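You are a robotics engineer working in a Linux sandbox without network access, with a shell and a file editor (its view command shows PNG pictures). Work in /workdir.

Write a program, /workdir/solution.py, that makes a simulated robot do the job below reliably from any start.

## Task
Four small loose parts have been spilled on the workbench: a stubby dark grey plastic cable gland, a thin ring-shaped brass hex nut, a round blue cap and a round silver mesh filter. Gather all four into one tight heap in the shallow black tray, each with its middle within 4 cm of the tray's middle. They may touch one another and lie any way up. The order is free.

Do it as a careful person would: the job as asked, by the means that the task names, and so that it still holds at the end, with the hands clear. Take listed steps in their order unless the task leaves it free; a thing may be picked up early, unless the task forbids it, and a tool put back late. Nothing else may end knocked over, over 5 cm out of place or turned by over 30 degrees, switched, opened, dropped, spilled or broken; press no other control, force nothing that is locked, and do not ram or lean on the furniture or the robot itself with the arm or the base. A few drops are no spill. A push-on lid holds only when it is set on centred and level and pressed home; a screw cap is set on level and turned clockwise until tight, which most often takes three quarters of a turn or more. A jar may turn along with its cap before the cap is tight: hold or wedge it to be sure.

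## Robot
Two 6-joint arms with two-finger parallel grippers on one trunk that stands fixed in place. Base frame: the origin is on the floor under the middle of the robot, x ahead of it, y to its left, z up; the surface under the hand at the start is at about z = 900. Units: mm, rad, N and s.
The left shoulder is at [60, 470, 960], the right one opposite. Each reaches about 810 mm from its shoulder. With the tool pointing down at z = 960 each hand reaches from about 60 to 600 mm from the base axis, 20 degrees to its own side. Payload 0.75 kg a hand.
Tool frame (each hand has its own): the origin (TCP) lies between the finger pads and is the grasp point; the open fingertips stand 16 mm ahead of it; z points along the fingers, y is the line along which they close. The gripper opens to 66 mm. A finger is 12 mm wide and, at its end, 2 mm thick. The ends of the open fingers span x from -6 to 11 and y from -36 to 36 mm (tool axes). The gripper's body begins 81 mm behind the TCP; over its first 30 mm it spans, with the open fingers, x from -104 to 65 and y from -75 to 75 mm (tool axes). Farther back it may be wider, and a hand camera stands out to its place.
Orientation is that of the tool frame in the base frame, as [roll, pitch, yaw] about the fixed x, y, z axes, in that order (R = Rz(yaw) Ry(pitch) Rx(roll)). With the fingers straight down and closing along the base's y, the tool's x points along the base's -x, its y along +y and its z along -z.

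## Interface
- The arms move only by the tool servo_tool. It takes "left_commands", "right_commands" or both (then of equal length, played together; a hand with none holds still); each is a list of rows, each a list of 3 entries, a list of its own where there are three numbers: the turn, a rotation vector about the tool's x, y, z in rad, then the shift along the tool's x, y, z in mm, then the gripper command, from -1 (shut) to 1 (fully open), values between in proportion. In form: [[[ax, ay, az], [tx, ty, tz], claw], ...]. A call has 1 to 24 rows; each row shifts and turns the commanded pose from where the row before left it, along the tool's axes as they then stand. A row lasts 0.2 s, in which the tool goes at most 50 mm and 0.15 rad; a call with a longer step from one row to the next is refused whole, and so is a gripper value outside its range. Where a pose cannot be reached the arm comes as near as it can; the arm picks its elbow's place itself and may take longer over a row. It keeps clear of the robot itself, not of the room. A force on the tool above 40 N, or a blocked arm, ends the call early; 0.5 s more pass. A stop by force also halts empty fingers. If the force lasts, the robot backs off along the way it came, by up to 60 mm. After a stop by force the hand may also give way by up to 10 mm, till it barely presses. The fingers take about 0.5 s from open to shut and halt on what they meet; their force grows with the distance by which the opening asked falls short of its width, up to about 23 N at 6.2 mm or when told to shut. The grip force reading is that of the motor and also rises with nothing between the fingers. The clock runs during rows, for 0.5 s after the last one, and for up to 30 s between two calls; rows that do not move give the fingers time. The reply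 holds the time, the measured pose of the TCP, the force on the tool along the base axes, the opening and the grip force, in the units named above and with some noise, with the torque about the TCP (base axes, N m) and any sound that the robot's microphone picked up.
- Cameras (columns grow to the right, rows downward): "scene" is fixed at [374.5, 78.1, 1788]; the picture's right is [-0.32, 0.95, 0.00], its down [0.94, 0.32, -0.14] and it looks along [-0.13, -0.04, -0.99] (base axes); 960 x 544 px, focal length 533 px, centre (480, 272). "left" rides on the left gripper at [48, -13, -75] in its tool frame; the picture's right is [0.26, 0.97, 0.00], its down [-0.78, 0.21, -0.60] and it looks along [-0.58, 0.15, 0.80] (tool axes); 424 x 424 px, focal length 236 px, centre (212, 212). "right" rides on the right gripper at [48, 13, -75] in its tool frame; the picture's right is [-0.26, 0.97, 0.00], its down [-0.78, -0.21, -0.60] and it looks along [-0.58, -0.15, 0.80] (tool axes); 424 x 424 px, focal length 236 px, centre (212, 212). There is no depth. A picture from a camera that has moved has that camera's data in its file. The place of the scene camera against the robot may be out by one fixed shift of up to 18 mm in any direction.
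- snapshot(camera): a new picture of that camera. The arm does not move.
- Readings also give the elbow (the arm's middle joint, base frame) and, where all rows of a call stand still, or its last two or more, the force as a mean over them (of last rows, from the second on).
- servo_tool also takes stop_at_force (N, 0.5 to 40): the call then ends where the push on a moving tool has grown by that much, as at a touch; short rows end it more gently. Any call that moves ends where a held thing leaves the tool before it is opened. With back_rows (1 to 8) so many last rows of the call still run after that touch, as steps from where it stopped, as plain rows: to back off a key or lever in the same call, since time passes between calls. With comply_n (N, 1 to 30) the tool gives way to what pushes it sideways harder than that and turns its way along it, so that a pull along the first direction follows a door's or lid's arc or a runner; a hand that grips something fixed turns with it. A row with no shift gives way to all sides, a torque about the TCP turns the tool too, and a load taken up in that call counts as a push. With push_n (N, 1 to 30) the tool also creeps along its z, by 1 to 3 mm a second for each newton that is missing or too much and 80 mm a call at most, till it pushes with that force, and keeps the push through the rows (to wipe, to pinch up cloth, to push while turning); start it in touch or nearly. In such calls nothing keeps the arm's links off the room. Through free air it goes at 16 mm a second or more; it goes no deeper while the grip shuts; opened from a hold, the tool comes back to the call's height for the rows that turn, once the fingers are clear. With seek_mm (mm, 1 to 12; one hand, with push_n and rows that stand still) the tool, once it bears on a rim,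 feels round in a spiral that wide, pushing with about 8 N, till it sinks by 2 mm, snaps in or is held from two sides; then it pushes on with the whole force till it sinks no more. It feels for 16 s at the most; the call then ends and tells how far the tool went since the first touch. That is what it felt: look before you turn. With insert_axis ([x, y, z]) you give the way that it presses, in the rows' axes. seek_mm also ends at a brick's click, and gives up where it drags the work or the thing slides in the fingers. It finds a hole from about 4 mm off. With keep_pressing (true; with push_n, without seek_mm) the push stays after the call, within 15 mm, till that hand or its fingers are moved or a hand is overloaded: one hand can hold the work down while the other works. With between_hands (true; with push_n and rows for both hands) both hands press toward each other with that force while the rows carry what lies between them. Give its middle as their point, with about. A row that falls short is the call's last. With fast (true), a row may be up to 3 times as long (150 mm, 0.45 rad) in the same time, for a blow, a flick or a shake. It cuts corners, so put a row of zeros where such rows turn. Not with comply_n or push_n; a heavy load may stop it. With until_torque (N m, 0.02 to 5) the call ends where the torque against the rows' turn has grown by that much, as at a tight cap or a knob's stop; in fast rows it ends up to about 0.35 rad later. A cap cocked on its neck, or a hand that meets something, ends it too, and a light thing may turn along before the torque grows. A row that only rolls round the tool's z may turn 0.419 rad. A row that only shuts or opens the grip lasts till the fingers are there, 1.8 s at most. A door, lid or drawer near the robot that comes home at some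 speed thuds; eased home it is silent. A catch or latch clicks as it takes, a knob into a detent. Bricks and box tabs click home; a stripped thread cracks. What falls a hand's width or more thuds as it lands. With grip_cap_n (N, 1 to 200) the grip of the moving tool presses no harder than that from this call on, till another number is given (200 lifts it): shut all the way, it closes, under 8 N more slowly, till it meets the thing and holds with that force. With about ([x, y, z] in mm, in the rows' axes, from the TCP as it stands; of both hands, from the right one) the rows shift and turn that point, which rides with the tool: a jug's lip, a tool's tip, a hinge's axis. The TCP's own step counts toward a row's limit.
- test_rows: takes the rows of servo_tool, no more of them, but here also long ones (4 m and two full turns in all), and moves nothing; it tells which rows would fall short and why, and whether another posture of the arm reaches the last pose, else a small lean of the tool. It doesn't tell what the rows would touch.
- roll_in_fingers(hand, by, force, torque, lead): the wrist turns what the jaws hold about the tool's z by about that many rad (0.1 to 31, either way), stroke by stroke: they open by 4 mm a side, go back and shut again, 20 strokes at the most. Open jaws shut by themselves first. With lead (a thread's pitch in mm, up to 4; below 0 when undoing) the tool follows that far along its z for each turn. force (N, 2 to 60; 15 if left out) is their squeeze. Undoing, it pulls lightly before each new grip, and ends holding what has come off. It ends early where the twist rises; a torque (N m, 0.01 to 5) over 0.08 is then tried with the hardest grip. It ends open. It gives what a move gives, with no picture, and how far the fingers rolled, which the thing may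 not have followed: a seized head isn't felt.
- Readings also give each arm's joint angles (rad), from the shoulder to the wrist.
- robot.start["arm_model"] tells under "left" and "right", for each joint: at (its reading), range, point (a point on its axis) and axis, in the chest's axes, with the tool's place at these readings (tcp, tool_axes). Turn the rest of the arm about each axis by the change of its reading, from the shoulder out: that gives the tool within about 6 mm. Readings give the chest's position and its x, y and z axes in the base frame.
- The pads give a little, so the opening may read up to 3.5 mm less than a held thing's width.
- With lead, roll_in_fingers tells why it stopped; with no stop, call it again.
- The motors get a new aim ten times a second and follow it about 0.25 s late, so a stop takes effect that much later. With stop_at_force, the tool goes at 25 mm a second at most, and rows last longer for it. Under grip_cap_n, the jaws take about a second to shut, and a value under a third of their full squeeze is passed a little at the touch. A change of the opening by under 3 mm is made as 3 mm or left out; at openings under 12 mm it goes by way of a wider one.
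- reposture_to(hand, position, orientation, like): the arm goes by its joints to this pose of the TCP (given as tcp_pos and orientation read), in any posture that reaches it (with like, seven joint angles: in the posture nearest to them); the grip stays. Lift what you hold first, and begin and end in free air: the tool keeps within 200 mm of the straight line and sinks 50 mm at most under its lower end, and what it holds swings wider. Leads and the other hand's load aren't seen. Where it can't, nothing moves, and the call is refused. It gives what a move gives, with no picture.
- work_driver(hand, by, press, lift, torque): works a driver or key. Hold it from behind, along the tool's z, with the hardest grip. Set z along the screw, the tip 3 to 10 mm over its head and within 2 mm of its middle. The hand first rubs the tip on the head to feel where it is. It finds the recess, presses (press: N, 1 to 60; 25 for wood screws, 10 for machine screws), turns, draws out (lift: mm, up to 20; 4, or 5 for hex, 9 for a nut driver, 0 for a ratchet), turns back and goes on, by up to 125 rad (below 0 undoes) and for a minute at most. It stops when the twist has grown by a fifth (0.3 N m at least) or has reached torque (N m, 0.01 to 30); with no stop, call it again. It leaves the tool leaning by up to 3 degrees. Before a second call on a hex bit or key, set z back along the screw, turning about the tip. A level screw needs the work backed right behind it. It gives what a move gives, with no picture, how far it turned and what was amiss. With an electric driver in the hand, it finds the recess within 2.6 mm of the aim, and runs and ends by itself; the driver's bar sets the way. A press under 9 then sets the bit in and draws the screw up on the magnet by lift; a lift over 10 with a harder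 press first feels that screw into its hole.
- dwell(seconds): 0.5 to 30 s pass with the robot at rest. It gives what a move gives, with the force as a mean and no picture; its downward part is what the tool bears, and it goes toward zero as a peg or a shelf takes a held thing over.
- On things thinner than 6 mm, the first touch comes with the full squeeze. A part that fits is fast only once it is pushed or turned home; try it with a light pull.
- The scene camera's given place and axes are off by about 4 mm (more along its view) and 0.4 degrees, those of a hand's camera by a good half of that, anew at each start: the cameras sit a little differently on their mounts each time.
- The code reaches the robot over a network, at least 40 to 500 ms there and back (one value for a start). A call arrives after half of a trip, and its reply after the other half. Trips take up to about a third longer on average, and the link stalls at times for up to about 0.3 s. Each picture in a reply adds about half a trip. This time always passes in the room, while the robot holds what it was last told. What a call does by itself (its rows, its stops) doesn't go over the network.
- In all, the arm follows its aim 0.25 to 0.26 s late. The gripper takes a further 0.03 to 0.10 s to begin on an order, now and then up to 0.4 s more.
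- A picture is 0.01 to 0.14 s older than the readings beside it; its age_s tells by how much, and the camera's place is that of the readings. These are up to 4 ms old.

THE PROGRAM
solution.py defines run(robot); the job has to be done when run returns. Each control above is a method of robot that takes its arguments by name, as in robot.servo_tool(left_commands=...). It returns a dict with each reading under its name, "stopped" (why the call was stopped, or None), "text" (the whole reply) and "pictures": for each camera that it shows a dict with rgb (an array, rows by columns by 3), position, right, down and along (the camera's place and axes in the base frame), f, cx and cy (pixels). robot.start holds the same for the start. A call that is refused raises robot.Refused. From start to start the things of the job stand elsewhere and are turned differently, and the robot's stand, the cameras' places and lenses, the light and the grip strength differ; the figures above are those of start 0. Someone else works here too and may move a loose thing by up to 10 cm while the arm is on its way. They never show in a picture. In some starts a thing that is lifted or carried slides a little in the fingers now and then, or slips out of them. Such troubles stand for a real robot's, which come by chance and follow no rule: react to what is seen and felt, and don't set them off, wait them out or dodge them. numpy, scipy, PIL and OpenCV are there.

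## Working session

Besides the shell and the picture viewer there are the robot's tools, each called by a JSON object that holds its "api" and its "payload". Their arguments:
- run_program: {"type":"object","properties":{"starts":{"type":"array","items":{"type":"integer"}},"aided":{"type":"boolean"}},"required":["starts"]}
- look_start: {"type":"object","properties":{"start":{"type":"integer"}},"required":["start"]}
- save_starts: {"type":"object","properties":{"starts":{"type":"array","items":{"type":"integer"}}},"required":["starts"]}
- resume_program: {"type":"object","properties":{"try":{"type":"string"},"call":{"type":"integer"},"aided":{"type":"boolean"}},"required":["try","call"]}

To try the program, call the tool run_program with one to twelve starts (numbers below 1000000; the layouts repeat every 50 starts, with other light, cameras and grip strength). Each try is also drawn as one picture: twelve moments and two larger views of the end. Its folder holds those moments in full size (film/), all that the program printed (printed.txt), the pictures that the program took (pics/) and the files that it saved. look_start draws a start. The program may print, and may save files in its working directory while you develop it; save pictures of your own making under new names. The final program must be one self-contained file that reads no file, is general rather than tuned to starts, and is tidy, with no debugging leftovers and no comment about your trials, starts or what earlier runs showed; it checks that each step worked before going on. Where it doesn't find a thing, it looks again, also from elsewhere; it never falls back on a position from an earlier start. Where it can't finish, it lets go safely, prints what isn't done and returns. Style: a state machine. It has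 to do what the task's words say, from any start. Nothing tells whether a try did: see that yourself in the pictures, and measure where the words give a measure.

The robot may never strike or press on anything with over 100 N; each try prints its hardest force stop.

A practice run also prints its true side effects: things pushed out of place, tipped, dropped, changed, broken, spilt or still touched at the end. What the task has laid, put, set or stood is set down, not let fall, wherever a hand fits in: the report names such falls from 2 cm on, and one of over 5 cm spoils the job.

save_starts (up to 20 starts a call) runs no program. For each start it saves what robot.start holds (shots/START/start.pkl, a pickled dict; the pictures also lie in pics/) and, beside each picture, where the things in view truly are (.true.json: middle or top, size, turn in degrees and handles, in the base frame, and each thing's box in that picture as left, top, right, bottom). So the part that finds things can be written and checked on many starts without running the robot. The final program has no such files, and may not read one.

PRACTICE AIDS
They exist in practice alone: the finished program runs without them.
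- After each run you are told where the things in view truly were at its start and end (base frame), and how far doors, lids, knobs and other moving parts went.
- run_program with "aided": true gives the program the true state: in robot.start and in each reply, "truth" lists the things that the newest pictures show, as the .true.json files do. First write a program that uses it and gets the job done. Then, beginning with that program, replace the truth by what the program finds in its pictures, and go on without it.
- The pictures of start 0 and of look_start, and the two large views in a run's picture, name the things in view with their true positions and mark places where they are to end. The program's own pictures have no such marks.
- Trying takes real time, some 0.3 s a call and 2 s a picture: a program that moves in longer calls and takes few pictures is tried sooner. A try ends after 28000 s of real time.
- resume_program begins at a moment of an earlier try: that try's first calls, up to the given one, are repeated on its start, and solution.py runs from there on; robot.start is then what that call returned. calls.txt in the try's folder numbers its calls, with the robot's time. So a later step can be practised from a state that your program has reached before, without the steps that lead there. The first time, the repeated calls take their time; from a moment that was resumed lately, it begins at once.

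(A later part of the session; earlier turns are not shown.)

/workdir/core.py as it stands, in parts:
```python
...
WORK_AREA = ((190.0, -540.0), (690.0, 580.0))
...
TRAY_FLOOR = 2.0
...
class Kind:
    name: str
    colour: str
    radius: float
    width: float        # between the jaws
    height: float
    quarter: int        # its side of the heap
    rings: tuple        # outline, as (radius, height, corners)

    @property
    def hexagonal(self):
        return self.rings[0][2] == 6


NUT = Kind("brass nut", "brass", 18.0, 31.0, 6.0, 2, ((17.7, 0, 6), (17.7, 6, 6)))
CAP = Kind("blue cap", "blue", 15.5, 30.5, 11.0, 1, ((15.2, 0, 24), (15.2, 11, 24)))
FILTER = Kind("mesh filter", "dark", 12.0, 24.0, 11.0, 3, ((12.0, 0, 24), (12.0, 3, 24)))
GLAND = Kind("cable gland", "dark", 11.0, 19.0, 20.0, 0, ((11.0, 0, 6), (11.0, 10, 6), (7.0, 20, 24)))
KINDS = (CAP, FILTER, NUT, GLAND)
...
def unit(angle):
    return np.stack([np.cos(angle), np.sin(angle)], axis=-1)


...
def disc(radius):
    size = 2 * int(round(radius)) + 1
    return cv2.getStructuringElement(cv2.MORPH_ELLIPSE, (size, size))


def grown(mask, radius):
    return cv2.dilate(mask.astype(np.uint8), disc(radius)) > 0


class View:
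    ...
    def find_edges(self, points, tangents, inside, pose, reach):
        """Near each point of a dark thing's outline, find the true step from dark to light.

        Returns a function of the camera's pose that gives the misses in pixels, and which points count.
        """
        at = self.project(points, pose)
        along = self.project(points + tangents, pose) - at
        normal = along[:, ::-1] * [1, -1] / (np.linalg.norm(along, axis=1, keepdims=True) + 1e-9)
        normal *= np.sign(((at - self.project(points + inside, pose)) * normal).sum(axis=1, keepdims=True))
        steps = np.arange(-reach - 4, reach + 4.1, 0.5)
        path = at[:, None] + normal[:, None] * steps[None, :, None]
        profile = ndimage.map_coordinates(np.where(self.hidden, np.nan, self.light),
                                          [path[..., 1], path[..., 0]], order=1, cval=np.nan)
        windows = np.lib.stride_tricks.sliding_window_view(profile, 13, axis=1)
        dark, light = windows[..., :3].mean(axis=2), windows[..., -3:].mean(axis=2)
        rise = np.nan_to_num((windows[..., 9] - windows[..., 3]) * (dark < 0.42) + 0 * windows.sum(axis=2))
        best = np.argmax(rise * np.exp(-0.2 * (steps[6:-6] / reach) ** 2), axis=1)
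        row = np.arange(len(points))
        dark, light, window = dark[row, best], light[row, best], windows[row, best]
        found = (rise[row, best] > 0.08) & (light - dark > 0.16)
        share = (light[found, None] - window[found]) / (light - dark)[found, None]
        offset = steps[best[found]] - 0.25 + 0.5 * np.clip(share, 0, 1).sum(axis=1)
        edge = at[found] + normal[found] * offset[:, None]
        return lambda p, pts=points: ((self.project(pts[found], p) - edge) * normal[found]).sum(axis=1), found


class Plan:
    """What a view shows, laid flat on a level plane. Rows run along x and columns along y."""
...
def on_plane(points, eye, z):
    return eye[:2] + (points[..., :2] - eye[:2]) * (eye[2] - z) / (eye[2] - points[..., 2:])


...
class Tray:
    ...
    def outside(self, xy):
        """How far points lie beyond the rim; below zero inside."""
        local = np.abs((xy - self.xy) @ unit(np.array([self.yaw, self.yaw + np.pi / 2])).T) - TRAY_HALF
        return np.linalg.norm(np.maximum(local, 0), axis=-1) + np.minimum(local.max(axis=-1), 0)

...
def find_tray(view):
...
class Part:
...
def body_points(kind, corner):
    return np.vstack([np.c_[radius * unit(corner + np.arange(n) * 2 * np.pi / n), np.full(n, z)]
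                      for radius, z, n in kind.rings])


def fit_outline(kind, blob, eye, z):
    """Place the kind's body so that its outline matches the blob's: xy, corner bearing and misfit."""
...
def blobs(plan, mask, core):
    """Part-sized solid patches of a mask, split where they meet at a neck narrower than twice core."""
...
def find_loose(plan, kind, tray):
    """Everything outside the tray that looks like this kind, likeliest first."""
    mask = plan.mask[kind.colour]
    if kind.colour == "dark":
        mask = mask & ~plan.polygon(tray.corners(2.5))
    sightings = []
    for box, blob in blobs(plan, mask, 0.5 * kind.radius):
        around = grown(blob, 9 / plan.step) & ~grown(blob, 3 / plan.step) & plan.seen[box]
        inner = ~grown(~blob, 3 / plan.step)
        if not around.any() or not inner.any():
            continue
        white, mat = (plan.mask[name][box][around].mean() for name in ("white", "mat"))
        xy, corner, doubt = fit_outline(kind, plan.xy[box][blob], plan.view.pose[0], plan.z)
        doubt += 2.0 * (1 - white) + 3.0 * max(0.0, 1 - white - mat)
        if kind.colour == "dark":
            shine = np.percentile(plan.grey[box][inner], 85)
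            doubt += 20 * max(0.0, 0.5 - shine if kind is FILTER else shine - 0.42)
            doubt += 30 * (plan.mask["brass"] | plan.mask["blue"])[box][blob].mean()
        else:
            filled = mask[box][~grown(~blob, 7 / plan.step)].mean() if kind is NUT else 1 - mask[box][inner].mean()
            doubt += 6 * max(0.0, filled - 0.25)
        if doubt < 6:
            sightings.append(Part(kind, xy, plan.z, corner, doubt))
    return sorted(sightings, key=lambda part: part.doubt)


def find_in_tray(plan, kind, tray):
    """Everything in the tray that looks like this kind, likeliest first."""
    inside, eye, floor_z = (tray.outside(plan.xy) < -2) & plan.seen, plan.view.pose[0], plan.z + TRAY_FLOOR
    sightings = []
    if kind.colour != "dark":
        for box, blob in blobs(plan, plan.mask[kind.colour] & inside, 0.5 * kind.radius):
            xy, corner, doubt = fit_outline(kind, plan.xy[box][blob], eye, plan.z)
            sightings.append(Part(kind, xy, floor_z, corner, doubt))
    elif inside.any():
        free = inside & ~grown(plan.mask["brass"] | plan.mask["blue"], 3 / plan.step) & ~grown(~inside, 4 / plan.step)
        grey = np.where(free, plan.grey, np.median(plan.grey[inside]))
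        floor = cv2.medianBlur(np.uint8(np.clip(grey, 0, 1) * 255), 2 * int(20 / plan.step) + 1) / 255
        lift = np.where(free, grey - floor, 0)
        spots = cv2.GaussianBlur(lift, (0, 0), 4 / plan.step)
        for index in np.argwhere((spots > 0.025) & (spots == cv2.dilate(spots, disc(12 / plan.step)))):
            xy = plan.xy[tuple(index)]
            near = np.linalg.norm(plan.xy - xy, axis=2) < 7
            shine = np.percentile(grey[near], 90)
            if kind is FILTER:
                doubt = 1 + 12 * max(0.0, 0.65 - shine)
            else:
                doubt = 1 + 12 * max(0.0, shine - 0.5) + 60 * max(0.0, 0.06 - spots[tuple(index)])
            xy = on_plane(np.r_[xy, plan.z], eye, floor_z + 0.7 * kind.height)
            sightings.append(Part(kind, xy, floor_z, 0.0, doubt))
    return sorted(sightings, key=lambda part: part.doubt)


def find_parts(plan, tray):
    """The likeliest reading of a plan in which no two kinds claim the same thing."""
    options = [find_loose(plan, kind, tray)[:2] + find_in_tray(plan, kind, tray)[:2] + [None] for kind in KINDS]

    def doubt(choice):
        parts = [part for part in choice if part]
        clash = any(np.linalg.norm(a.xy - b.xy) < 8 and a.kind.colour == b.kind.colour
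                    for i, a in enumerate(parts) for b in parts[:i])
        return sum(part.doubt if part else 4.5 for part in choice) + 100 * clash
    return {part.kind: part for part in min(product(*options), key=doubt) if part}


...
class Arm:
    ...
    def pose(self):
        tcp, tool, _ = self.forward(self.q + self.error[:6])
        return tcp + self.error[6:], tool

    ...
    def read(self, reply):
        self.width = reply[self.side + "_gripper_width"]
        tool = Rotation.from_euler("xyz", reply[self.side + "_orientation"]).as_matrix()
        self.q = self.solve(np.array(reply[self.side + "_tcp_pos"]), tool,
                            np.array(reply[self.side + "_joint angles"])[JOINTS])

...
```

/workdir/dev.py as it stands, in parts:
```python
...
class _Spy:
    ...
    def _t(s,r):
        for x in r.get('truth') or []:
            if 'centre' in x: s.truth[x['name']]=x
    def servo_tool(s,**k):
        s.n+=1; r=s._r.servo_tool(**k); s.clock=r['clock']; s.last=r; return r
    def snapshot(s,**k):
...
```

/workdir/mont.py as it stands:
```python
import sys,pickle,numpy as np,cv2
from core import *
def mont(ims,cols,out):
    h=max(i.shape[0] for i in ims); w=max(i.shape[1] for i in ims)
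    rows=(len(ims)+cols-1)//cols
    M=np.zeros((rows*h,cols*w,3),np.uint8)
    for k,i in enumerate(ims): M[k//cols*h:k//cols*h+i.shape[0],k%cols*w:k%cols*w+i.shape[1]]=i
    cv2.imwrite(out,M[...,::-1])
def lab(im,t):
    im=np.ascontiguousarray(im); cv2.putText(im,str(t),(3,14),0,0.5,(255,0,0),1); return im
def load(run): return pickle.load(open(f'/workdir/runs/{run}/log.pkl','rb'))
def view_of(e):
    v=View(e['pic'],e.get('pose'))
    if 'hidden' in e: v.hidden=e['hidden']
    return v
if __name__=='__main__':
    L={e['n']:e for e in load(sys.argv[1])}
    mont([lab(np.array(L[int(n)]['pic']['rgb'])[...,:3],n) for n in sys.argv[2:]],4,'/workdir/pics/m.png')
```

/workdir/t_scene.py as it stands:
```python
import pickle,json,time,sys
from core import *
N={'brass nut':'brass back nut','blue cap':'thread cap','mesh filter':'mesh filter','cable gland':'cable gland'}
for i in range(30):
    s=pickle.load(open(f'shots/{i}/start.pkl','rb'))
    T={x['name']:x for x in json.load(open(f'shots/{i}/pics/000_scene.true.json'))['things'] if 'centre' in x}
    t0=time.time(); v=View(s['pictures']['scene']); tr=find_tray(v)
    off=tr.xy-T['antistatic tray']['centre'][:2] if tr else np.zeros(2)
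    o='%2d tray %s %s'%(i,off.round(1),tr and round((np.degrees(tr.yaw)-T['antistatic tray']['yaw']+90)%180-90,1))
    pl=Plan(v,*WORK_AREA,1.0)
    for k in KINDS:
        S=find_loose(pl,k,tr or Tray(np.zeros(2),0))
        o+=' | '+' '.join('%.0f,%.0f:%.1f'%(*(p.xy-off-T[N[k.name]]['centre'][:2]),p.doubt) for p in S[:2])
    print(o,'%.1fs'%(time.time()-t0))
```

View /workdir/pics/m.png

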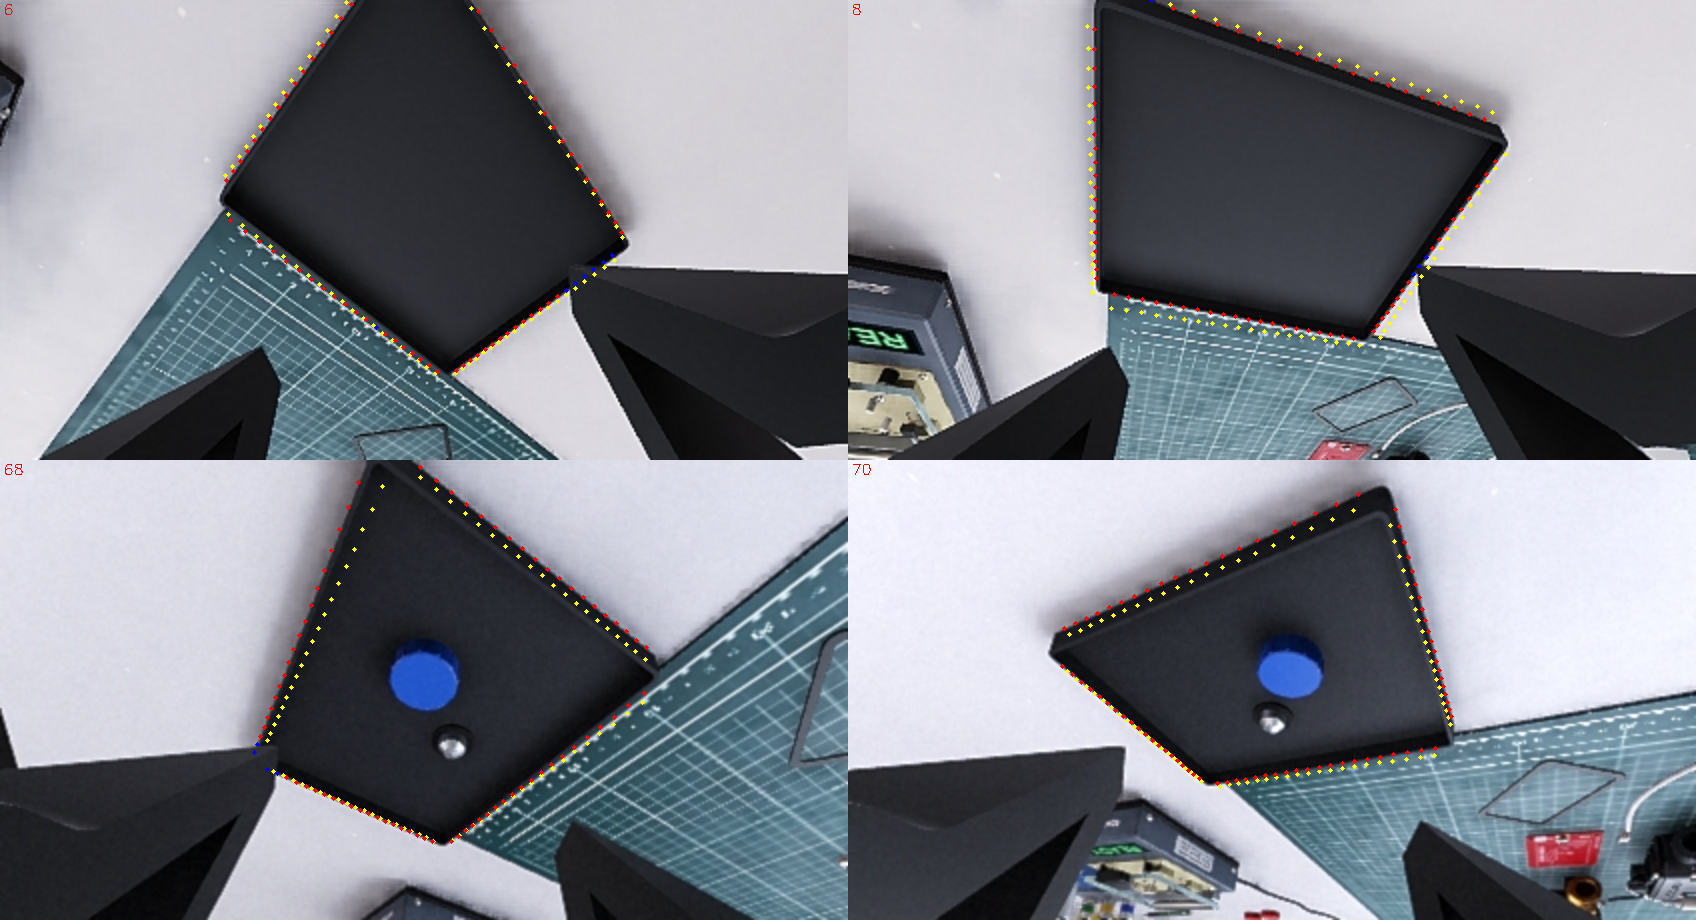

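```bash
cd /workdir; python - <<'EOF'
s=open('core.py').read()
def rep(a,b,n=1):
    global s
    assert s.count(a)>=1,a
    s=s.replace(a,b)
rep("best = np.argmax(rise * np.exp(-0.2 * (steps[6:-6] / reach) ** 2), axis=1)",
    "best = np.argmax(rise / np.nan_to_num(dark + 0.05, nan=1) * np.exp(-0.2 * (steps[6:-6] / reach) ** 2), axis=1)")
rep("((11.0, 0, 6), (11.0, 10, 6), (7.0, 20, 24)))","((11.0, 0, 6), (11.0, 12, 6), (7.5, 20, 24)), ((7.5, 20), (2.7, 20)))")
rep("((17.7, 0, 6), (17.7, 6, 6)))","((17.7, 0, 6), (17.7, 6, 6)), ((12.5, 6),))")
rep("((15.2, 0, 24), (15.2, 11, 24)))","((15.2, 0, 24), (15.2, 11, 24)), ())")
rep("((12.0, 0, 24), (12.0, 3, 24)))","((12.0, 0, 24), (12.0, 3, 24)), ((7.5, 3),))")
rep("""    rings: tuple        # outline, as (radius, height, corners)
""","""    rings: tuple        # outline, as (radius, height, corners)
    circles: tuple      # further edges that show from above, as (radius, height)
""")
rep("def find_parts(",'''def edge_points(kind, corner, place, eye, z):
    """Where the edges of a part standing at place show on the plane z, and their normals."""
    hull = cv2.convexHull(np.float32(on_plane(body_points(kind, corner) + place, eye, z)))[:, 0]
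    loops = [hull] + [on_plane(np.c_[radius * unit(np.arange(24) * np.pi / 12), np.full(24, height)] + place, eye, z)
                      for radius, height in kind.circles]
    points, normals = [], []
    for loop in loops:
        sides = np.roll(loop, -1, axis=0) - loop
        ends = np.cumsum(np.linalg.norm(sides, axis=1))
        along = np.arange(0.5, ends[-1], 1.5)
        side = np.searchsorted(ends, along)
        tangent = sides[side] / np.linalg.norm(sides[side], axis=1, keepdims=True)
        points.append(loop[side] + sides[side] - tangent * (ends[side] - along)[:, None])
        normals.append(tangent[:, ::-1] * [1, -1])
    return np.vstack(points), np.vstack(normals)


def match_edges(view, part, reach):
    """The place within reach of the part's where its edges best meet those of a close view, and how clear they are."""
    plan = Plan(view, part.xy - 70, part.xy + 70, 0.5, part.z)
    soft = cv2.GaussianBlur(np.sqrt(plan.colour), (0, 0), 0.6 / plan.step)
    slopes = np.stack(np.gradient(soft, plan.step, axis=(0, 1)), -1) * ~grown(~plan.seen, 4)[..., None, None]
    xy, corner, corners = part.xy, 0.0, np.radians(np.arange(0, 60, 6) if part.kind.hexagonal else [0])
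    for span, stride in ((reach, 1.0), (2.0, 0.5)):
        shifts = np.stack(np.mgrid[-span:span + 0.1:stride, -span:span + 0.1:stride], -1).reshape(-1, 2)
        scores = []
        for corner in corners:
            points, normals = edge_points(part.kind, corner, np.r_[xy, part.z], view.pose[0], part.z)
            index = np.clip(np.round((points + shifts[:, None] - plan.low) / plan.step).astype(int), 0, len(soft) - 1)
            slope = slopes[index[..., 0], index[..., 1]]
            across = np.linalg.norm((slope * normals[:, None]).sum(axis=-1), axis=-1)
            astray = np.linalg.norm((slope * (normals[:, ::-1] * [1, -1])[:, None]).sum(axis=-1), axis=-1)
            scores.append(np.sqrt(np.maximum(across - astray, 0)).mean(axis=1))
        best = np.unravel_index(np.argmax(scores), np.shape(scores))
        xy, corner = xy + shifts[best[1]], corners[best[0]]
    return Part(part.kind, xy, part.z, corner, part.doubt), np.max(scores)


def find_parts(''')
open('core.py','w').write(s)
EOF
python t_ov.py 007_start6 6 8 | grep '^3'
cat > t_match.py <<'EOF'
import sys,glob,time
from mont import *
N={'brass nut':'brass back nut','blue cap':'thread cap','mesh filter':'mesh filter','cable gland':'cable gland'}
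K={k.name:k for k in KINDS}
for run_ in sys.argv[1:]:
    txt=open(f'runs/{run_}/dev.txt').read()
    ns={int(l.split()[1]) for l in txt.splitlines() if l.startswith('  sight')}
    o=[]
    for e in load(run_):
        if e['n'] not in ns or e['cam']=='scene': continue
        v=view_of(e); k=K[e['kind']]; tray=Tray(**e['tray']); z=900+2*(tray.outside(e['xy'])<0)
        t0=time.time(); m,sc=match_edges(v,Part(k,e['xy'],z,0,1),14); dt=time.time()-t0
        S=[p for p in find_loose(Plan(v,e['xy']-70,e['xy']+70,.5,z),k,tray) if np.linalg.norm(p.xy-e['xy'])<20]
        T=e['truth'].get(N[k.name])
        # blank test: 45 mm to the side
        b=match_edges(v,Part(k,e['xy']+(e['hand'][1]@[45,0,0])[:2],z,0,1),14)[1]
        print(run_[4:],e['n'],k.name[-5:],'tip%3.0f'%(e['tip']-900),'edge',m.xy.round(1),'c%.0f s%.2f b%.2f'%(np.degrees(m.corner),sc,b),'mask-edge',S and ((S[0].xy-m.xy).round(1),round(float(np.degrees(S[0].corner))),round(float(S[0].doubt),1)),'yaw',T and T.get('yaw') and round((T['yaw']+30)%60))
EOF
python t_match.py 007_start4 007_start6 006_start0 | sed 's/array//'
```

```text
3 [ 0.6 -8.   4.1] [ 0.5 -0.5 -0. ] [14 17 16 20] [0.15 0.32]
3 [ 0.7 -8.   4.1] [ 0.5 -0.4 -0. ] [14 17 16 20] [0.15 0.32]
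3 [-6.8  7.1  7.6] [-1.7 -2.7  0.6] [17 18 20 20] [0.09 0.2 ]
3 [-6.8  7.1  7.6] [-1.7 -2.7  0.6] [17 18 20 20] [0.09 0.2 ]
start4 10 e cap tip 68 edge [301.7 -81.7] c0 s0.45 b0.06 mask-edge (([ 0.2, -0.3]), 0, 0.6) yaw 43
start4 13 e cap tip 29 edge [301.9 -81.4] c0 s0.46 b0.05 mask-edge (([ 0.3, -0.3]), 0, 0.9) yaw 43
start4 19 e cap tip  3 edge [301.7 -82.3] c0 s0.44 b0.06 mask-edge (([ 0.5, -0. ]), 0, 2.0) yaw 43
start4 40 ilter tip 70 edge [ 319.4 -179.2] c0 s0.53 b0.03 mask-edge (([-0.7, -0.3]), 0, 0.5) yaw 15
start4 45 ilter tip 28 edge [ 319.2 -179. ] c0 s0.49 b0.05 mask-edge (([-0.6, -0.5]), 0, 0.5) yaw 15
start4 52 ilter tip  0 edge [ 318.6 -179. ] c0 s0.44 b0.07 mask-edge (([-0.3, -0.4]), 0, 0.5) yaw 15
start4 67 s nut tip 68 edge [422.9 371. ] c0 s0.34 b0.05 mask-edge (([-0.1, -0.2]), 56, 0.6) yaw 57
start4 70 s nut tip 32 edge [423.8 370.3] c54 s0.35 b0.05 mask-edge (([-0.4,  0.3]), 56, 0.6) yaw 57
start4 76 s nut tip  3 edge [423.5 370.6] c0 s0.36 b0.07 mask-edge (([-0. ,  0.1]), 56, 0.6) yaw 57
start4 94 gland tip 67 edge [305.3 356.4] c30 s0.42 b0.08 mask-edge (([-1., -0.]), 28, 0.6) yaw 31
start4 97 gland tip 29 edge [305.2 356.3] c30 s0.45 b0.09 mask-edge (([-1.2, -0.3]), 36, 0.9) yaw 31
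start4 103 gland tip  2 edge [305.4 356.5] c30 s0.44 b0.07 mask-edge (([-4.7,  2.5]), 16, 5.3) yaw 31
start4 111 gland tip  2 edge [305.5 356.4] c30 s0.44 b0.08 mask-edge [] yaw 31
start4 118 ilter tip 59 edge [301.5  -1.5] c0 s0.65 b0.05 mask-edge (([-0.1, -0.1]), 0, 0.2) yaw 34
start4 121 ilter tip 31 edge [301.4  -1.5] c0 s0.61 b0.05 mask-edge (([-0.,  0.]), 0, 0.3) yaw 34
start4 127 ilter tip  2 edge [301.4  -2. ] c0 s0.54 b0.04 mask-edge (([2. , 1.6]), 0, 3.4) yaw 34
start4 142 gland tip 69 edge [305.3 356.4] c30 s0.42 b0.08 mask-edge (([-0.8, -0.1]), 36, 0.7) yaw 31
start4 145 gland tip 30 edge [305.3 356.7] c30 s0.45 b0.09 mask-edge (([-1.2, -0.3]), 36, 1.0) yaw 31
start4 151 gland tip  3 edge [305.5 356.3] c30 s0.42 b0.09 mask-edge (([-4.8,  1.5]), 16, 4.8) yaw 31
start4 160 gland tip  3 edge [305.3 356.5] c30 s0.45 b0.08 mask-edge (([-5.1,  2.6]), 28, 5.7) yaw 31
start6 10 e cap tip 71 edge [ 354.2 -190.4] c0 s0.43 b0.04 mask-edge (([0.4, 0.2]), 0, 0.5) yaw 42
start6 13 e cap tip 29 edge [ 354.1 -191.7] c0 s0.42 b0.04 mask-edge (([0.5, 0.4]), 0, 0.4) yaw 42
start6 20 e cap tip -0 edge [ 353.6 -192.8] c0 s0.36 b0.05 mask-edge (([0.5, 0.2]), 0, 0.7) yaw 42
start6 38 ilter tip 62 edge [ 407.2 -220.6] c0 s0.63 b0.06 mask-edge (([-0.1, -0.1]), 0, 0.3) yaw 40
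start6 43 ilter tip 30 edge [ 407.1 -221.7] c0 s0.57 b0.06 mask-edge (([-0.2,  0. ]), 0, 0.4) yaw 40
start6 50 ilter tip -2 edge [ 406.9 -222.6] c0 s0.48 b0.06 mask-edge (([-0.2, -0.3]), 0, 0.5) yaw 40
start6 72 s nut tip 70 edge [420. 196.] c0 s0.32 b0.05 mask-edge (([-0.3, -0.2]), 4, 0.8) yaw 1
start6 75 s nut tip 30 edge [418.8 196.9] c0 s0.34 b0.05 mask-edge (([ 0.1, -0.2]), 4, 1.0) yaw 1
start6 82 s nut tip -1 edge [418.4 197.7] c0 s0.31 b0.05 mask-edge (([0.3, 0.1]), 4, 1.6) yaw 1
start6 93 gland tip 62 edge [380.2 153.6] c12 s0.40 b0.03 mask-edge (([-0.1, -0.3]), 8, 0.9) yaw 12
start6 96 gland tip 30 edge [380.4 154.6] c12 s0.38 b0.06 mask-edge (([-0.6, -0.8]), 16, 0.9) yaw 12
start6 103 gland tip -1 edge [379.6 155.6] c18 s0.35 b0.05 mask-edge (([-1.5,  1.1]), 8, 3.1) yaw 12
start6 121 s nut tip 59 edge [453.3 -19.7] c0 s0.47 b0.20 mask-edge [] yaw 57
start6 127 gland tip 58 edge [498.8 -75.9] c24 s0.26 b0.21 mask-edge [] yaw 22
start6 133 s nut tip 59 edge [453.4 -19.7] c0 s0.47 b0.20 mask-edge [] yaw 57
start6 139 gland tip 60 edge [498.8 -74.9] c24 s0.27 b0.21 mask-edge [] yaw 22
start6 145 s nut tip 59 edge [453.2 -20.2] c0 s0.46 b0.20 mask-edge [] yaw 57
start6 151 gland tip 57 edge [498.8 -75.9] c24 s0.27 b0.22 mask-edge [] yaw 22
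start6 157 s nut tip 56 edge [452.7 -20.7] c0 s0.46 b0.21 mask-edge [] yaw 57
start6 163 gland tip 58 edge [498.8 -75.9] c24 s0.26 b0.22 mask-edge [] yaw 22
start6 169 s nut tip 59 edge [453.4 -19.7] c0 s0.46 b0.19 mask-edge [] yaw 57
start6 175 gland tip 61 edge [498.8 -75.9] c24 s0.28 b0.22 mask-edge [] yaw 22
start0 11 e cap tip 69 edge [277.9   2.3] c0 s0.39 b0.08 mask-edge (([0.4, 0.3]), 0, 0.6) yaw 9
start0 16 e cap tip 27 edge [277.8   2.6] c0 s0.40 b0.08 mask-edge (([0.4, 0.3]), 0, 0.5) yaw 9
start0 22 e cap tip  2 edge [278.2   2.9] c0 s0.36 b0.09 mask-edge (([0.3, 0.2]), 0, 1.1) yaw 9
start0 43 ilter tip 73 edge [430.1 -56.7] c0 s0.55 b0.06 mask-edge (([-0.8, -0.2]), 0, 0.4) yaw 1
start0 46 ilter tip 31 edge [430.4 -56.8] c0 s0.53 b0.05 mask-edge (([-0.4,  0. ]), 0, 0.3) yaw 1
start0 55 ilter tip  3 edge [429.9 -56.3] c0 s0.48 b0.08 mask-edge (([ 0.1, -0.3]), 0, 0.2) yaw 1
start0 71 s nut tip 66 edge [350.2 206.9] c36 s0.32 b0.05 mask-edge (([-0.5, -0. ]), 36, 0.7) yaw 38
start0 76 s nut tip 28 edge [349.7 207.9] c36 s0.34 b0.05 mask-edge (([-0.3,  0.2]), 36, 0.5) yaw 38
start0 83 s nut tip  3 edge [349.9 208.6] c36 s0.34 b0.04 mask-edge (([-0.3,  0.1]), 36, 0.7) yaw 38
start0 101 gland tip 62 edge [485.4 225. ] c18 s0.39 b0.04 mask-edge (([-0.6, -0.3]), 16, 0.9) yaw 15
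start0 104 gland tip 32 edge [485.7 225. ] c12 s0.42 b0.06 mask-edge (([-0.5, -0.2]), 16, 0.8) yaw 15
start0 111 gland tip  4 edge [486.  225.2] c18 s0.40 b0.05 mask-edge (([-1.6,  0.9]), 44, 3.2) yaw 15
start0 120 gland tip  4 edge [485.3 225.9] c18 s0.41 b0.05 mask-edge (([-2. ,  0.9]), 16, 3.8) yaw 15
```

```bash
cd /workdir; python - <<'EOF'
s=open('core.py').read()
def rep(a,b,n=1):
    global s
    assert s.count(a)>=1,a
    s=s.replace(a,b)
i=s.index("def find_in_tray"); j=s.index("def edge_points")
s=s[:i]+'''def find_in_tray(plan, kind, tray):
    """Everything in the tray that looks like this kind, likeliest first."""
    inside, eye, floor_z = (tray.outside(plan.xy) < -2) & plan.seen, plan.view.pose[0], plan.z + TRAY_FLOOR
    sightings = []
    if kind.colour != "dark":
        for box, blob in blobs(plan, plan.mask[kind.colour] & inside, 0.5 * kind.radius):
            xy, corner, doubt = fit_outline(kind, plan.xy[box][blob], eye, plan.z)
            sightings.append(Part(kind, xy, floor_z, corner, doubt))
    elif inside.any():
        free = inside & ~grown(plan.mask["brass"] | plan.mask["blue"], 2 / plan.step) & ~grown(~inside, 3 / plan.step)
        grey = np.where(free, plan.grey, np.median(plan.grey[inside]))
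        floor = cv2.medianBlur(np.uint8(np.clip(grey, 0, 1) * 255), 2 * int(22 / plan.step) + 1) / 255
        lighter = free & (cv2.GaussianBlur(grey, (0, 0), 1 / plan.step) > floor + 0.025)
        for box, blob in blobs(plan, lighter, 4.0):
            area, shine = blob.sum() * plan.step ** 2, np.percentile(grey[box][blob], 90)
            if kind is FILTER:
                doubt = 1 + 12 * max(0.0, 0.65 - shine) + 0.02 * max(0.0, area - 280)
            else:
                doubt = 1 + 12 * max(0.0, shine - 0.5) + 0.02 * max(0.0, 220 - area)
            xy = on_plane(np.r_[plan.xy[box][blob].mean(axis=0), plan.z], eye, floor_z + 0.7 * kind.height)
            sightings.append(Part(kind, xy, floor_z, 0.0, doubt))
            sightings[-1].dbg=(area,shine,np.median(floor[box][blob]),np.median(grey[box][blob]))
    return sorted(sightings, key=lambda part: part.doubt)


'''+s[j:]
open('core.py','w').write(s)
EOF
cat > t_tray.py <<'EOF'
import sys,glob,os
from mont import *
N={'brass nut':'brass back nut','blue cap':'thread cap','mesh filter':'mesh filter','cable gland':'cable gland'}
for d in sorted(sum([glob.glob('runs/'+a) for a in sys.argv[1:]],[])):
    run_=os.path.basename(d)
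    sc=[e for e in load(run_) if e['cam']=='scene']
    e=sc[-1]; v=view_of(e); t=find_tray(v); pl=Plan(v,*WORK_AREA,1.0); T=e['truth']
    o=run_
    P=find_parts(pl,t)
    for k in KINDS:
        tr=np.array(T[N[k.name]]['centre'][:2])-T['antistatic tray']['centre'][:2]+t.xy if T else None
        if k not in P: o+=' | none'; continue
        p=P[k]; o+=' | %s %.1f'%(np.round(p.xy-(tr if T else t.xy)).astype(int),p.doubt)
        if k.colour=='dark' and hasattr(p,'dbg'):
            m,s=match_edges(v,p,6)
            o+=' e%s %.2f a%.0f s%.2f f%.2f m%.2f'%(np.round(m.xy-(tr if T else t.xy)).astype(int),s,*p.dbg)
    print(o,len(find_in_tray(pl,GLAND,t)))
EOF
python t_tray.py '006*' '007*'
```

```text
006_start0 | [3 5] 1.2 | [4 4] 1.0 e[4 4] 0.36 a205 s0.99 f0.21 m0.59 | [2 3] 0.8 | [5 3] 1.0 e[4 4] 0.28 a310 s0.44 f0.21 m0.37 2
006_start1 | [ 3 -1] 0.8 | [1 0] 1.0 e[0 0] 0.27 a183 s1.02 f0.22 m0.59 | [ 1 -3] 1.2 | [ 2 -5] 1.0 e[ 1 -1] 0.31 a491 s0.46 f0.21 m0.25 3
007_start11 | [-2  1] 1.4 | [0 1] 1.0 e[-1  0] 0.31 a212 s1.00 f0.22 m0.57 | [-1  0] 0.8 | [0 2] 1.0 e[-1  2] 0.31 a369 s0.50 f0.22 m0.38 2
007_start17 | [-1 -2] 1.2 | [1 0] 1.0 e[ 0 -1] 0.28 a214 s0.98 f0.21 m0.62 | [-1 -2] 1.3 | [2 0] 1.0 e[ 0 -1] 0.28 a376 s0.47 f0.21 m0.36 2
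007_start2 | [-1  1] 1.1 | [2 0] 1.0 e[0 0] 0.32 a202 s1.01 f0.20 m0.54 | [0 0] 1.0 | [2 0] 1.0 e[0 0] 0.31 a355 s0.48 f0.20 m0.37 2
007_start3 | [0 2] 1.4 | [2 0] 1.0 e[1 0] 0.30 a210 s0.98 f0.24 m0.62 | [0 0] 1.3 | [3 1] 1.0 e[1 1] 0.23 a337 s0.47 f0.24 m0.38 2
007_start4 | [-1  1] 1.5 | [1 0] 1.0 e[0 0] 0.32 a229 s0.98 f0.22 m0.66 | [-2  0] 1.1 | [1 1] 1.0 e[0 0] 0.30 a352 s0.48 f0.22 m0.39 2
007_start5 | [ 0 -1] 1.4 | [0 0] 1.0 e[ 0 -1] 0.31 a216 s1.01 f0.20 m0.62 | [-1 -1] 0.9 | [2 1] 1.0 e[1 0] 0.30 a374 s0.44 f0.19 m0.35 2
007_start6 | [2 0] 1.3 | none | [0 1] 0.7 | [13 61] 3.6 e[20 67] 0.10 a91 s0.23 f0.19 m0.22 2
007_start7 | [-5  4] 1.1 | [2 0] 1.0 e[0 0] 0.26 a275 s1.00 f0.15 m0.46 | [-4  3] 1.7 | [3 0] 1.0 e[-1  1] 0.27 a573 s0.35 f0.15 m0.23 2
```

```bash
cd /workdir; python - <<'EOF'
s=open('core.py').read()
def rep(a,b,n=1):
    global s
    assert s.count(a)>=1,a
    s=s.replace(a,b)
i=s.index("def find_in_tray"); j=s.index("def edge_points")
s=s[:i]+s[j:]
rep("def find_parts(",'''def shine_doubt(kind, grey):
    """The filter's cone gleams; the gland, dark like the filter's washer, does not."""
    shine = np.percentile(grey, 90)
    return 15 * max(0.0, 0.7 - shine if kind is FILTER else shine - 0.52)


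def find_in_tray(plan, kind, tray):
    """Everything in the tray that looks like this kind, likeliest first."""
    inside, eye, floor_z = (tray.outside(plan.xy) < -2) & plan.seen, plan.view.pose[0], plan.z + TRAY_FLOOR
    guesses = []
    if kind.colour != "dark":
        for box, blob in blobs(plan, plan.mask[kind.colour] & inside, 0.5 * kind.radius):
            xy, _, doubt = fit_outline(kind, plan.xy[box][blob], eye, plan.z)
            guesses.append((xy, doubt / 2))
    elif inside.any():
        free = ~grown(plan.mask["brass"] | plan.mask["blue"], 2 / plan.step) & ~grown(~inside, 3 / plan.step)
        grey = np.where(free, plan.grey, np.median(plan.grey[inside]))
        floor = cv2.medianBlur(np.uint8(np.clip(grey, 0, 1) * 255), 2 * int(22 / plan.step) + 1) / 255
        spots = cv2.GaussianBlur(np.clip(grey - floor, 0, 0.25) * free, (0, 0), 4 / plan.step)
        for xy in plan.xy[(spots > 0.025) & (spots == cv2.dilate(spots, disc(12 / plan.step)))]:
            doubt = 0.5 + shine_doubt(kind, grey[np.linalg.norm(plan.xy - xy, axis=2) < 7])
            guesses.append((on_plane(np.r_[xy, plan.z], eye, floor_z + 0.7 * kind.height), doubt))
    sightings = []
    for xy, doubt in guesses:
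        part, clarity = match_edges(plan.view, Part(kind, xy, floor_z, 0.0, doubt), 7)
        part.doubt += 40 * max(0.0, 0.22 - clarity)
        part.dbg=clarity
        sightings.append(part)
    return sorted(sightings, key=lambda part: part.doubt)


def find_parts(''')
rep("""            shine = np.percentile(plan.grey[box][inner], 85)
            doubt += 20 * max(0.0, 0.5 - shine if kind is FILTER else shine - 0.42)
""","""            doubt += shine_doubt(kind, plan.grey[box][inner])
""")
open('core.py','w').write(s)
s=open('dev.py').read()
rep("""            if 'centre' in x: s.truth[x['name']]=x
""","""            if 'centre' in x: s.truth[x['name']]=x
            elif 'top' in x: s.truth[x['name']]=dict(x,centre=x['top'])
""")
open('dev.py','w').write(s)
s=open('t_tray.py').read()
i=s.index("        if k.colour=='dark'"); j=s.index("    print(o")
s=s[:i]+"        o+=' c%.2f'%getattr(p,'dbg',0)\n"+"    print(o,[round(float(p.doubt),1) for p in find_in_tray(pl,GLAND,t)],[round(float(p.doubt),1) for p in find_in_tray(pl,FILTER,t)])\n"
open('t_tray.py','w').write(s)
EOF
python t_tray.py '006*' '007*'; python t_scene.py | cut -d'|' -f3,5; python - <<'EOF'
import json
print([x for x in json.load(open('/workdir/shots/0/pics/000_scene.true.json'))['things'] if 'tray' in x['name']])
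EOF
```

```text
006_start0 | [3 5] 0.6 c0.43 | [4 4] 0.5 c0.36 | [3 3] 0.4 c0.51 | [4 4] 0.5 c0.28 [0.5, 7.9] [0.5, 5.4]
006_start1 | [1 0] 0.4 c0.40 | [0 0] 0.5 c0.28 | [ 0 -1] 0.6 c0.52 | [ 1 -1] 1.1 c0.31 [1.1, 8.7] [0.5, 2.7]
007_start11 | [-2  1] 0.7 c0.43 | [-1  0] 0.5 c0.31 | [0 1] 0.4 c0.50 | [-1  2] 2.6 c0.31 [2.6, 8.0] [0.5, 2.0]
007_start17 | [-1 -1] 0.6 c0.37 | [ 0 -1] 0.5 c0.28 | [ 0 -1] 0.7 c0.48 | [ 0 -1] 1.5 c0.28 [1.5, 1.5, 8.2] [0.5, 3.3, 8.9]
007_start2 | [-1  1] 0.6 c0.44 | [0 0] 0.5 c0.32 | [1 0] 0.5 c0.56 | [1 0] 1.3 c0.31 [1.3, 8.1] [0.5, 2.7]
007_start3 | [0 2] 0.7 c0.37 | [1 0] 0.5 c0.30 | [1 0] 0.7 c0.44 | [1 1] 0.7 c0.23 [0.7, 1.6, 8.1] [0.5, 3.7, 7.5]
007_start4 | [-1  1] 0.7 c0.37 | [0 0] 0.5 c0.32 | [-1  0] 0.5 c0.49 | [0 0] 1.5 c0.29 [1.5, 8.0] [0.5, 2.7]
007_start5 | [ 0 -1] 0.7 c0.40 | [ 0 -1] 0.5 c0.32 | [-1 -1] 0.5 c0.52 | [1 0] 1.1 c0.30 [1.1, 8.4] [0.5, 2.6]
007_start6 | [2 0] 0.6 c0.42 | [2 0] 0.5 c0.29 | [1 2] 0.3 c0.52 | [2 0] 0.5 c0.28 [0.5, 8.2] [0.5, 5.6]
007_start7 | [-2  2] 0.5 c0.29 | [0 0] 0.5 c0.25 | [-2  1] 0.8 c0.45 | [-1  1] 0.5 c0.27 [0.5, 9.8] [0.5, 6.7]
 -1,-2:0.4 56,281:5.3 | 1,2:1.0 0.7s
 -0,-3:0.5 105,404:4.9 | -0,3:1.1 136,263:4.9 0.7s
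 0,-1:0.4 -164,271:5.3 | -1,1:1.1 315,382:5.0 0.7s
 0,-4:0.7 | -2,1:1.4 350,493:5.9 0.7s
 1,-8:0.7 184,636:5.5 | -2,3:2.2 0.7s
 -2,-4:0.6 42,348:5.9 | 0,3:0.9 0.7s
 -1,-3:0.4 | -3,4:1.9 0.7s
 -1,-6:0.8 | -1,4:1.1 272,224:4.9 0.7s
 -1,-3:0.4 100,333:5.0 | 1,2:1.1 0.8s
 -1,-4:0.4 | -1,2:1.0 0.9s
 -1,-4:0.2 142,449:5.4 | 1,2:0.9 0.9s
 0,-1:0.9 -35,327:4.2 | -2,1:2.0 0.9s
 3,-5:0.9 -32,452:5.9 | 0,6:1.1 0.6s
 -2,-3:0.7 -98,515:4.4 | 1,3:1.3 0.7s
 -0,-3:1.2 -52,465:5.3 | -0,4:1.3 384,-66:4.0 0.7s
 303,478:4.3 301,484:4.3 | -2,4:1.0 0.8s
 2,-4:0.4 | -2,5:1.1 326,-553:5.0 0.7s
 2,-2:0.9 74,392:4.3 | -2,1:1.5 0.8s
 0,-1:0.6 | -0,1:1.3 251,179:2.9 0.8s
 0,-3:0.7 106,352:5.1 | 1,2:1.5 -162,151:5.4 0.8s
 -0,-2:0.7 -34,464:5.7 | -0,2:1.7 231,261:4.3 0.8s
 -2,-2:0.4 36,193:4.9 | -2,1:1.0 0.7s
 -0,-2:1.2 95,145:4.1 | -0,3:1.3 -118,-321:5.4 0.8s
 -0,-1:0.5 -31,529:5.7 | -0,0:1.2 0.8s
  | 0,0:1.3 0.8s
 -2,-2:1.3 | -1,2:1.4 0.8s
 -4,-12:0.9 | -3,-6:1.4 269,-43:4.5 0.8s
 -1,-3:0.5 13,520:5.3 | 0,3:1.1 0.7s
 -0,-3:1.0 -128,316:5.1 | -2,1:1.8 0.7s
 -2,1:0.7 47,53:5.1 | -1,1:1.4 0.8s
[{'name': 'antistatic tray', 'top': [437.0, 72.0, 902.0], 'size': [168.0, 132.0], 'yaw': 174.0}, {'name': 'antistatic tray', 'centre': [437.0, 72.0, 906.0], 'size': [176.0, 140.0, 12.0], 'yaw': 174.0, 'tilt': 0, 'foot_top_z': [900.0, 912.0], 'box': [400, 310, 525, 448]}]
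```

```bash
cd /workdir; grep -n -A8 'sight 82' runs/007_start6/dev.txt | cut -c1-230; sed -n 83,88p runs/007_start6/calls.txt | cut -c1-300; ls runs/007_start6/film; echo; grep -h -B3 '^CARRY' runs/007_*/dev.txt | grep ' mv' | awk '{for(i=1;i<=NF;i++) if($i=="tip") printf "%s ",$(i+1)}'; echo; grep -h 'touch' runs/007_*/dev.txt | awk '{printf "%s ",$2}'; echo; grep -h -B1 -E 'grip \([1-9]' runs/007_*/dev.txt | grep -v '^--' | awk '{for(i=1;i<=NF;i++) if($i=="tip") printf "%s ",$(i+1)}'
```

```text
98:  sight 82 z 897.1 [419.8, 196.8] corner 4 doubt 1.3 off [-0.5, 0.7] 
99-STRADDLE 82 t166  
100-  grip (0.0,) w 30.4 12.4 tip 899.0
101-   mv 84 l goal [419.6, 192.0, 943.3] miss [0.7, -0.5, -1.6] rot [0.3, 0.2, -0.0] tip 925.6 w 30.4 F [-0.3, 0.8, -8.8] 
102-GRASP 84 t171  
103-   mv 85 l goal [453.6, -92.4, 952.0] miss [-6.6, 54.4, -0.0] rot [7.1, 3.3, 2.2] tip 933.7 w 0.0 F [7.7, -10.3, 4.4] stopped in row 14 (left hand): the held thing left the tool; the commanded pose is now the measured one
104-CARRY 85 t176  !! stopped in row 14 (left hand): the held thing left the tool; the commanded pose is now the measured one
105-  grip (9.0,) w 8.0 0.1 tip 933.5
106-RECOVER 86 t178  
83 169.4 s servo_tool
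84 171.4 s servo_tool
85 176.0 s servo_tool
86 177.6 s servo_tool
87 179.1 s servo_tool
88 184.9 s servo_tool
00_0s.png
01_30s.png
02_53s.png
03_88s.png
04_113s.png
05_161s.png
06_200s.png
07_264s.png
08_303s.png
09_361s.png
10_400s.png
11_440s.png

942.9 939.2 935.6 939.7 931.9 938.6 936.4 934.4 934.9 927.5 936.1 935.3 935.2 929.3 931.5 935.0 935.3 932.0 934.7 928.8 936.9 930.3 934.9 927.7 935.7 935.8 936.7 926.7 935.9 934.6 934.9 935.9 936.1 934.4 936.4 928.6 933.5 929.9 935.7 924.8 936.0 932.8 934.7 934.4 929.0 931.1 935.7 936.5 934.8 930.2 933.6 930.8 933.0 936.0 934.7 926.1 936.6 926.7 933.2 925.7 934.2 925.6 933.7 925.3 935.2 934.7 933.0 936.2 926.7 934.6 934.1 934.1 934.0 935.4 933.0 
3.6 5.9 3.4 2.7 1.6 2.3 0.7 2.2 1.9 2.0 1.9 1.6 1.9 1.6 2.9 3.2 3.2 3.0 3.5 3.5 2.0 3.2 1.9 3.3 2.6 3.1 2.8 3.5 3.0 3.4 1.6 1.7 1.7 1.5 2.6 2.3 0.1 2.1 2.6 2.3 2.0 2.3 2.4 2.3 2.4 2.0 2.2 1.9 1.3 1.5 1.1 1.7 1.2 1.4 1.1 -0.2 -5.4 -1.3 -5.3 -0.8 -0.5 1.0 1.8 2.4 2.0 2.8 3.3 2.5 2.3 2.9 
911.3 913.1 904.9 906.3 907.7 909.1 904.3 906.6 904.8 906.2 909.8 910.2 904.2 905.5 915.0 915.2 907.2 907.5 907.5 910.4 915.9 916.6 908.9 911.5 908.4 908.9 909.0 910.0 912.9 913.5 911.2 912.0 908.2 909.8 906.1 906.5 903.4 906.0 905.6 905.9 906.7 907.1 906.6 907.0 903.4 903.5 907.2 907.9 907.9 908.3 903.5 904.3 901.2 901.9 903.0 903.9 933.5 907.0 907.1 907.5 908.3 904.9 905.1 905.5 906.1 910.9 911.4 
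```

```bash
cd /workdir; python - <<'EOF'
import re,glob,numpy as np
for f in sorted(glob.glob('runs/00[67]*/dev.txt')):
    F=[]
    for l in open(f):
        m=re.match(r'   mv (\d+) (\w) goal (\[.*?\]) .* F (\[.*?\])',l)
        if m:
            g=np.array(eval(m[3])); F.append((round(float(np.linalg.norm(eval(m[4])))),m[2],int(m[1]),round(float(np.linalg.norm(g[:2]-[60,470 if m[2]=='l' else -470]))),round(g[2])))
    print(f[5:16],sorted(F)[::-1][:5])
EOF
```

```text
006_start0/ [(37, 'r', 44, 557, 966), (35, 'r', 61, 652, 921), (35, 'r', 50, 558, 922), (35, 'r', 47, 558, 935), (34, 'l', 88, 552, 924)]
006_start1/ [(36, 'l', 91, 651, 952), (36, 'l', 12, 563, 966), (32, 'l', 105, 538, 966), (32, 'l', 93, 651, 926), (31, 'r', 58, 658, 921)]
007_start11 [(32, 'l', 11, 622, 967), (31, 'l', 48, 548, 950), (30, 'l', 76, 526, 953), (30, 'l', 52, 548, 922), (30, 'l', 37, 586, 967)]
007_start17 [(38, 'l', 84, 578, 951), (37, 'r', 54, 615, 932), (36, 'l', 111, 579, 932), (36, 'l', 85, 578, 931), (35, 'l', 83, 578, 951)]
007_start2/ [(39, 'l', 82, 613, 932), (35, 'l', 113, 601, 963), (35, 'l', 88, 616, 963), (34, 'l', 81, 613, 954), (34, 'l', 80, 613, 952)]
007_start3/ [(35, 'r', 27, 599, 924), (35, 'r', 26, 599, 932), (35, 'l', 81, 603, 952), (34, 'l', 108, 597, 932), (33, 'r', 53, 594, 924)]
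007_start4/ [(34, 'l', 149, 274, 912), (32, 'l', 109, 269, 912), (32, 'l', 101, 274, 912), (30, 'l', 119, 534, 966), (29, 'l', 158, 270, 912)]
007_start5/ [(38, 'l', 14, 665, 948), (37, 'l', 77, 570, 953), (36, 'l', 52, 591, 932), (35, 'l', 104, 568, 923), (34, 'l', 84, 570, 962)]
007_start6/ [(35, 'r', 57, 571, 915), (35, 'r', 26, 574, 919), (34, 'r', 27, 574, 915), (33, 'r', 58, 571, 911), (33, 'r', 28, 574, 911)]
007_start7/ [(38, 'r', 23, 594, 952), (38, 'l', 78, 571, 951), (37, 'l', 79, 571, 951), (36, 'r', 25, 594, 932), (36, 'l', 106, 564, 952)]
```

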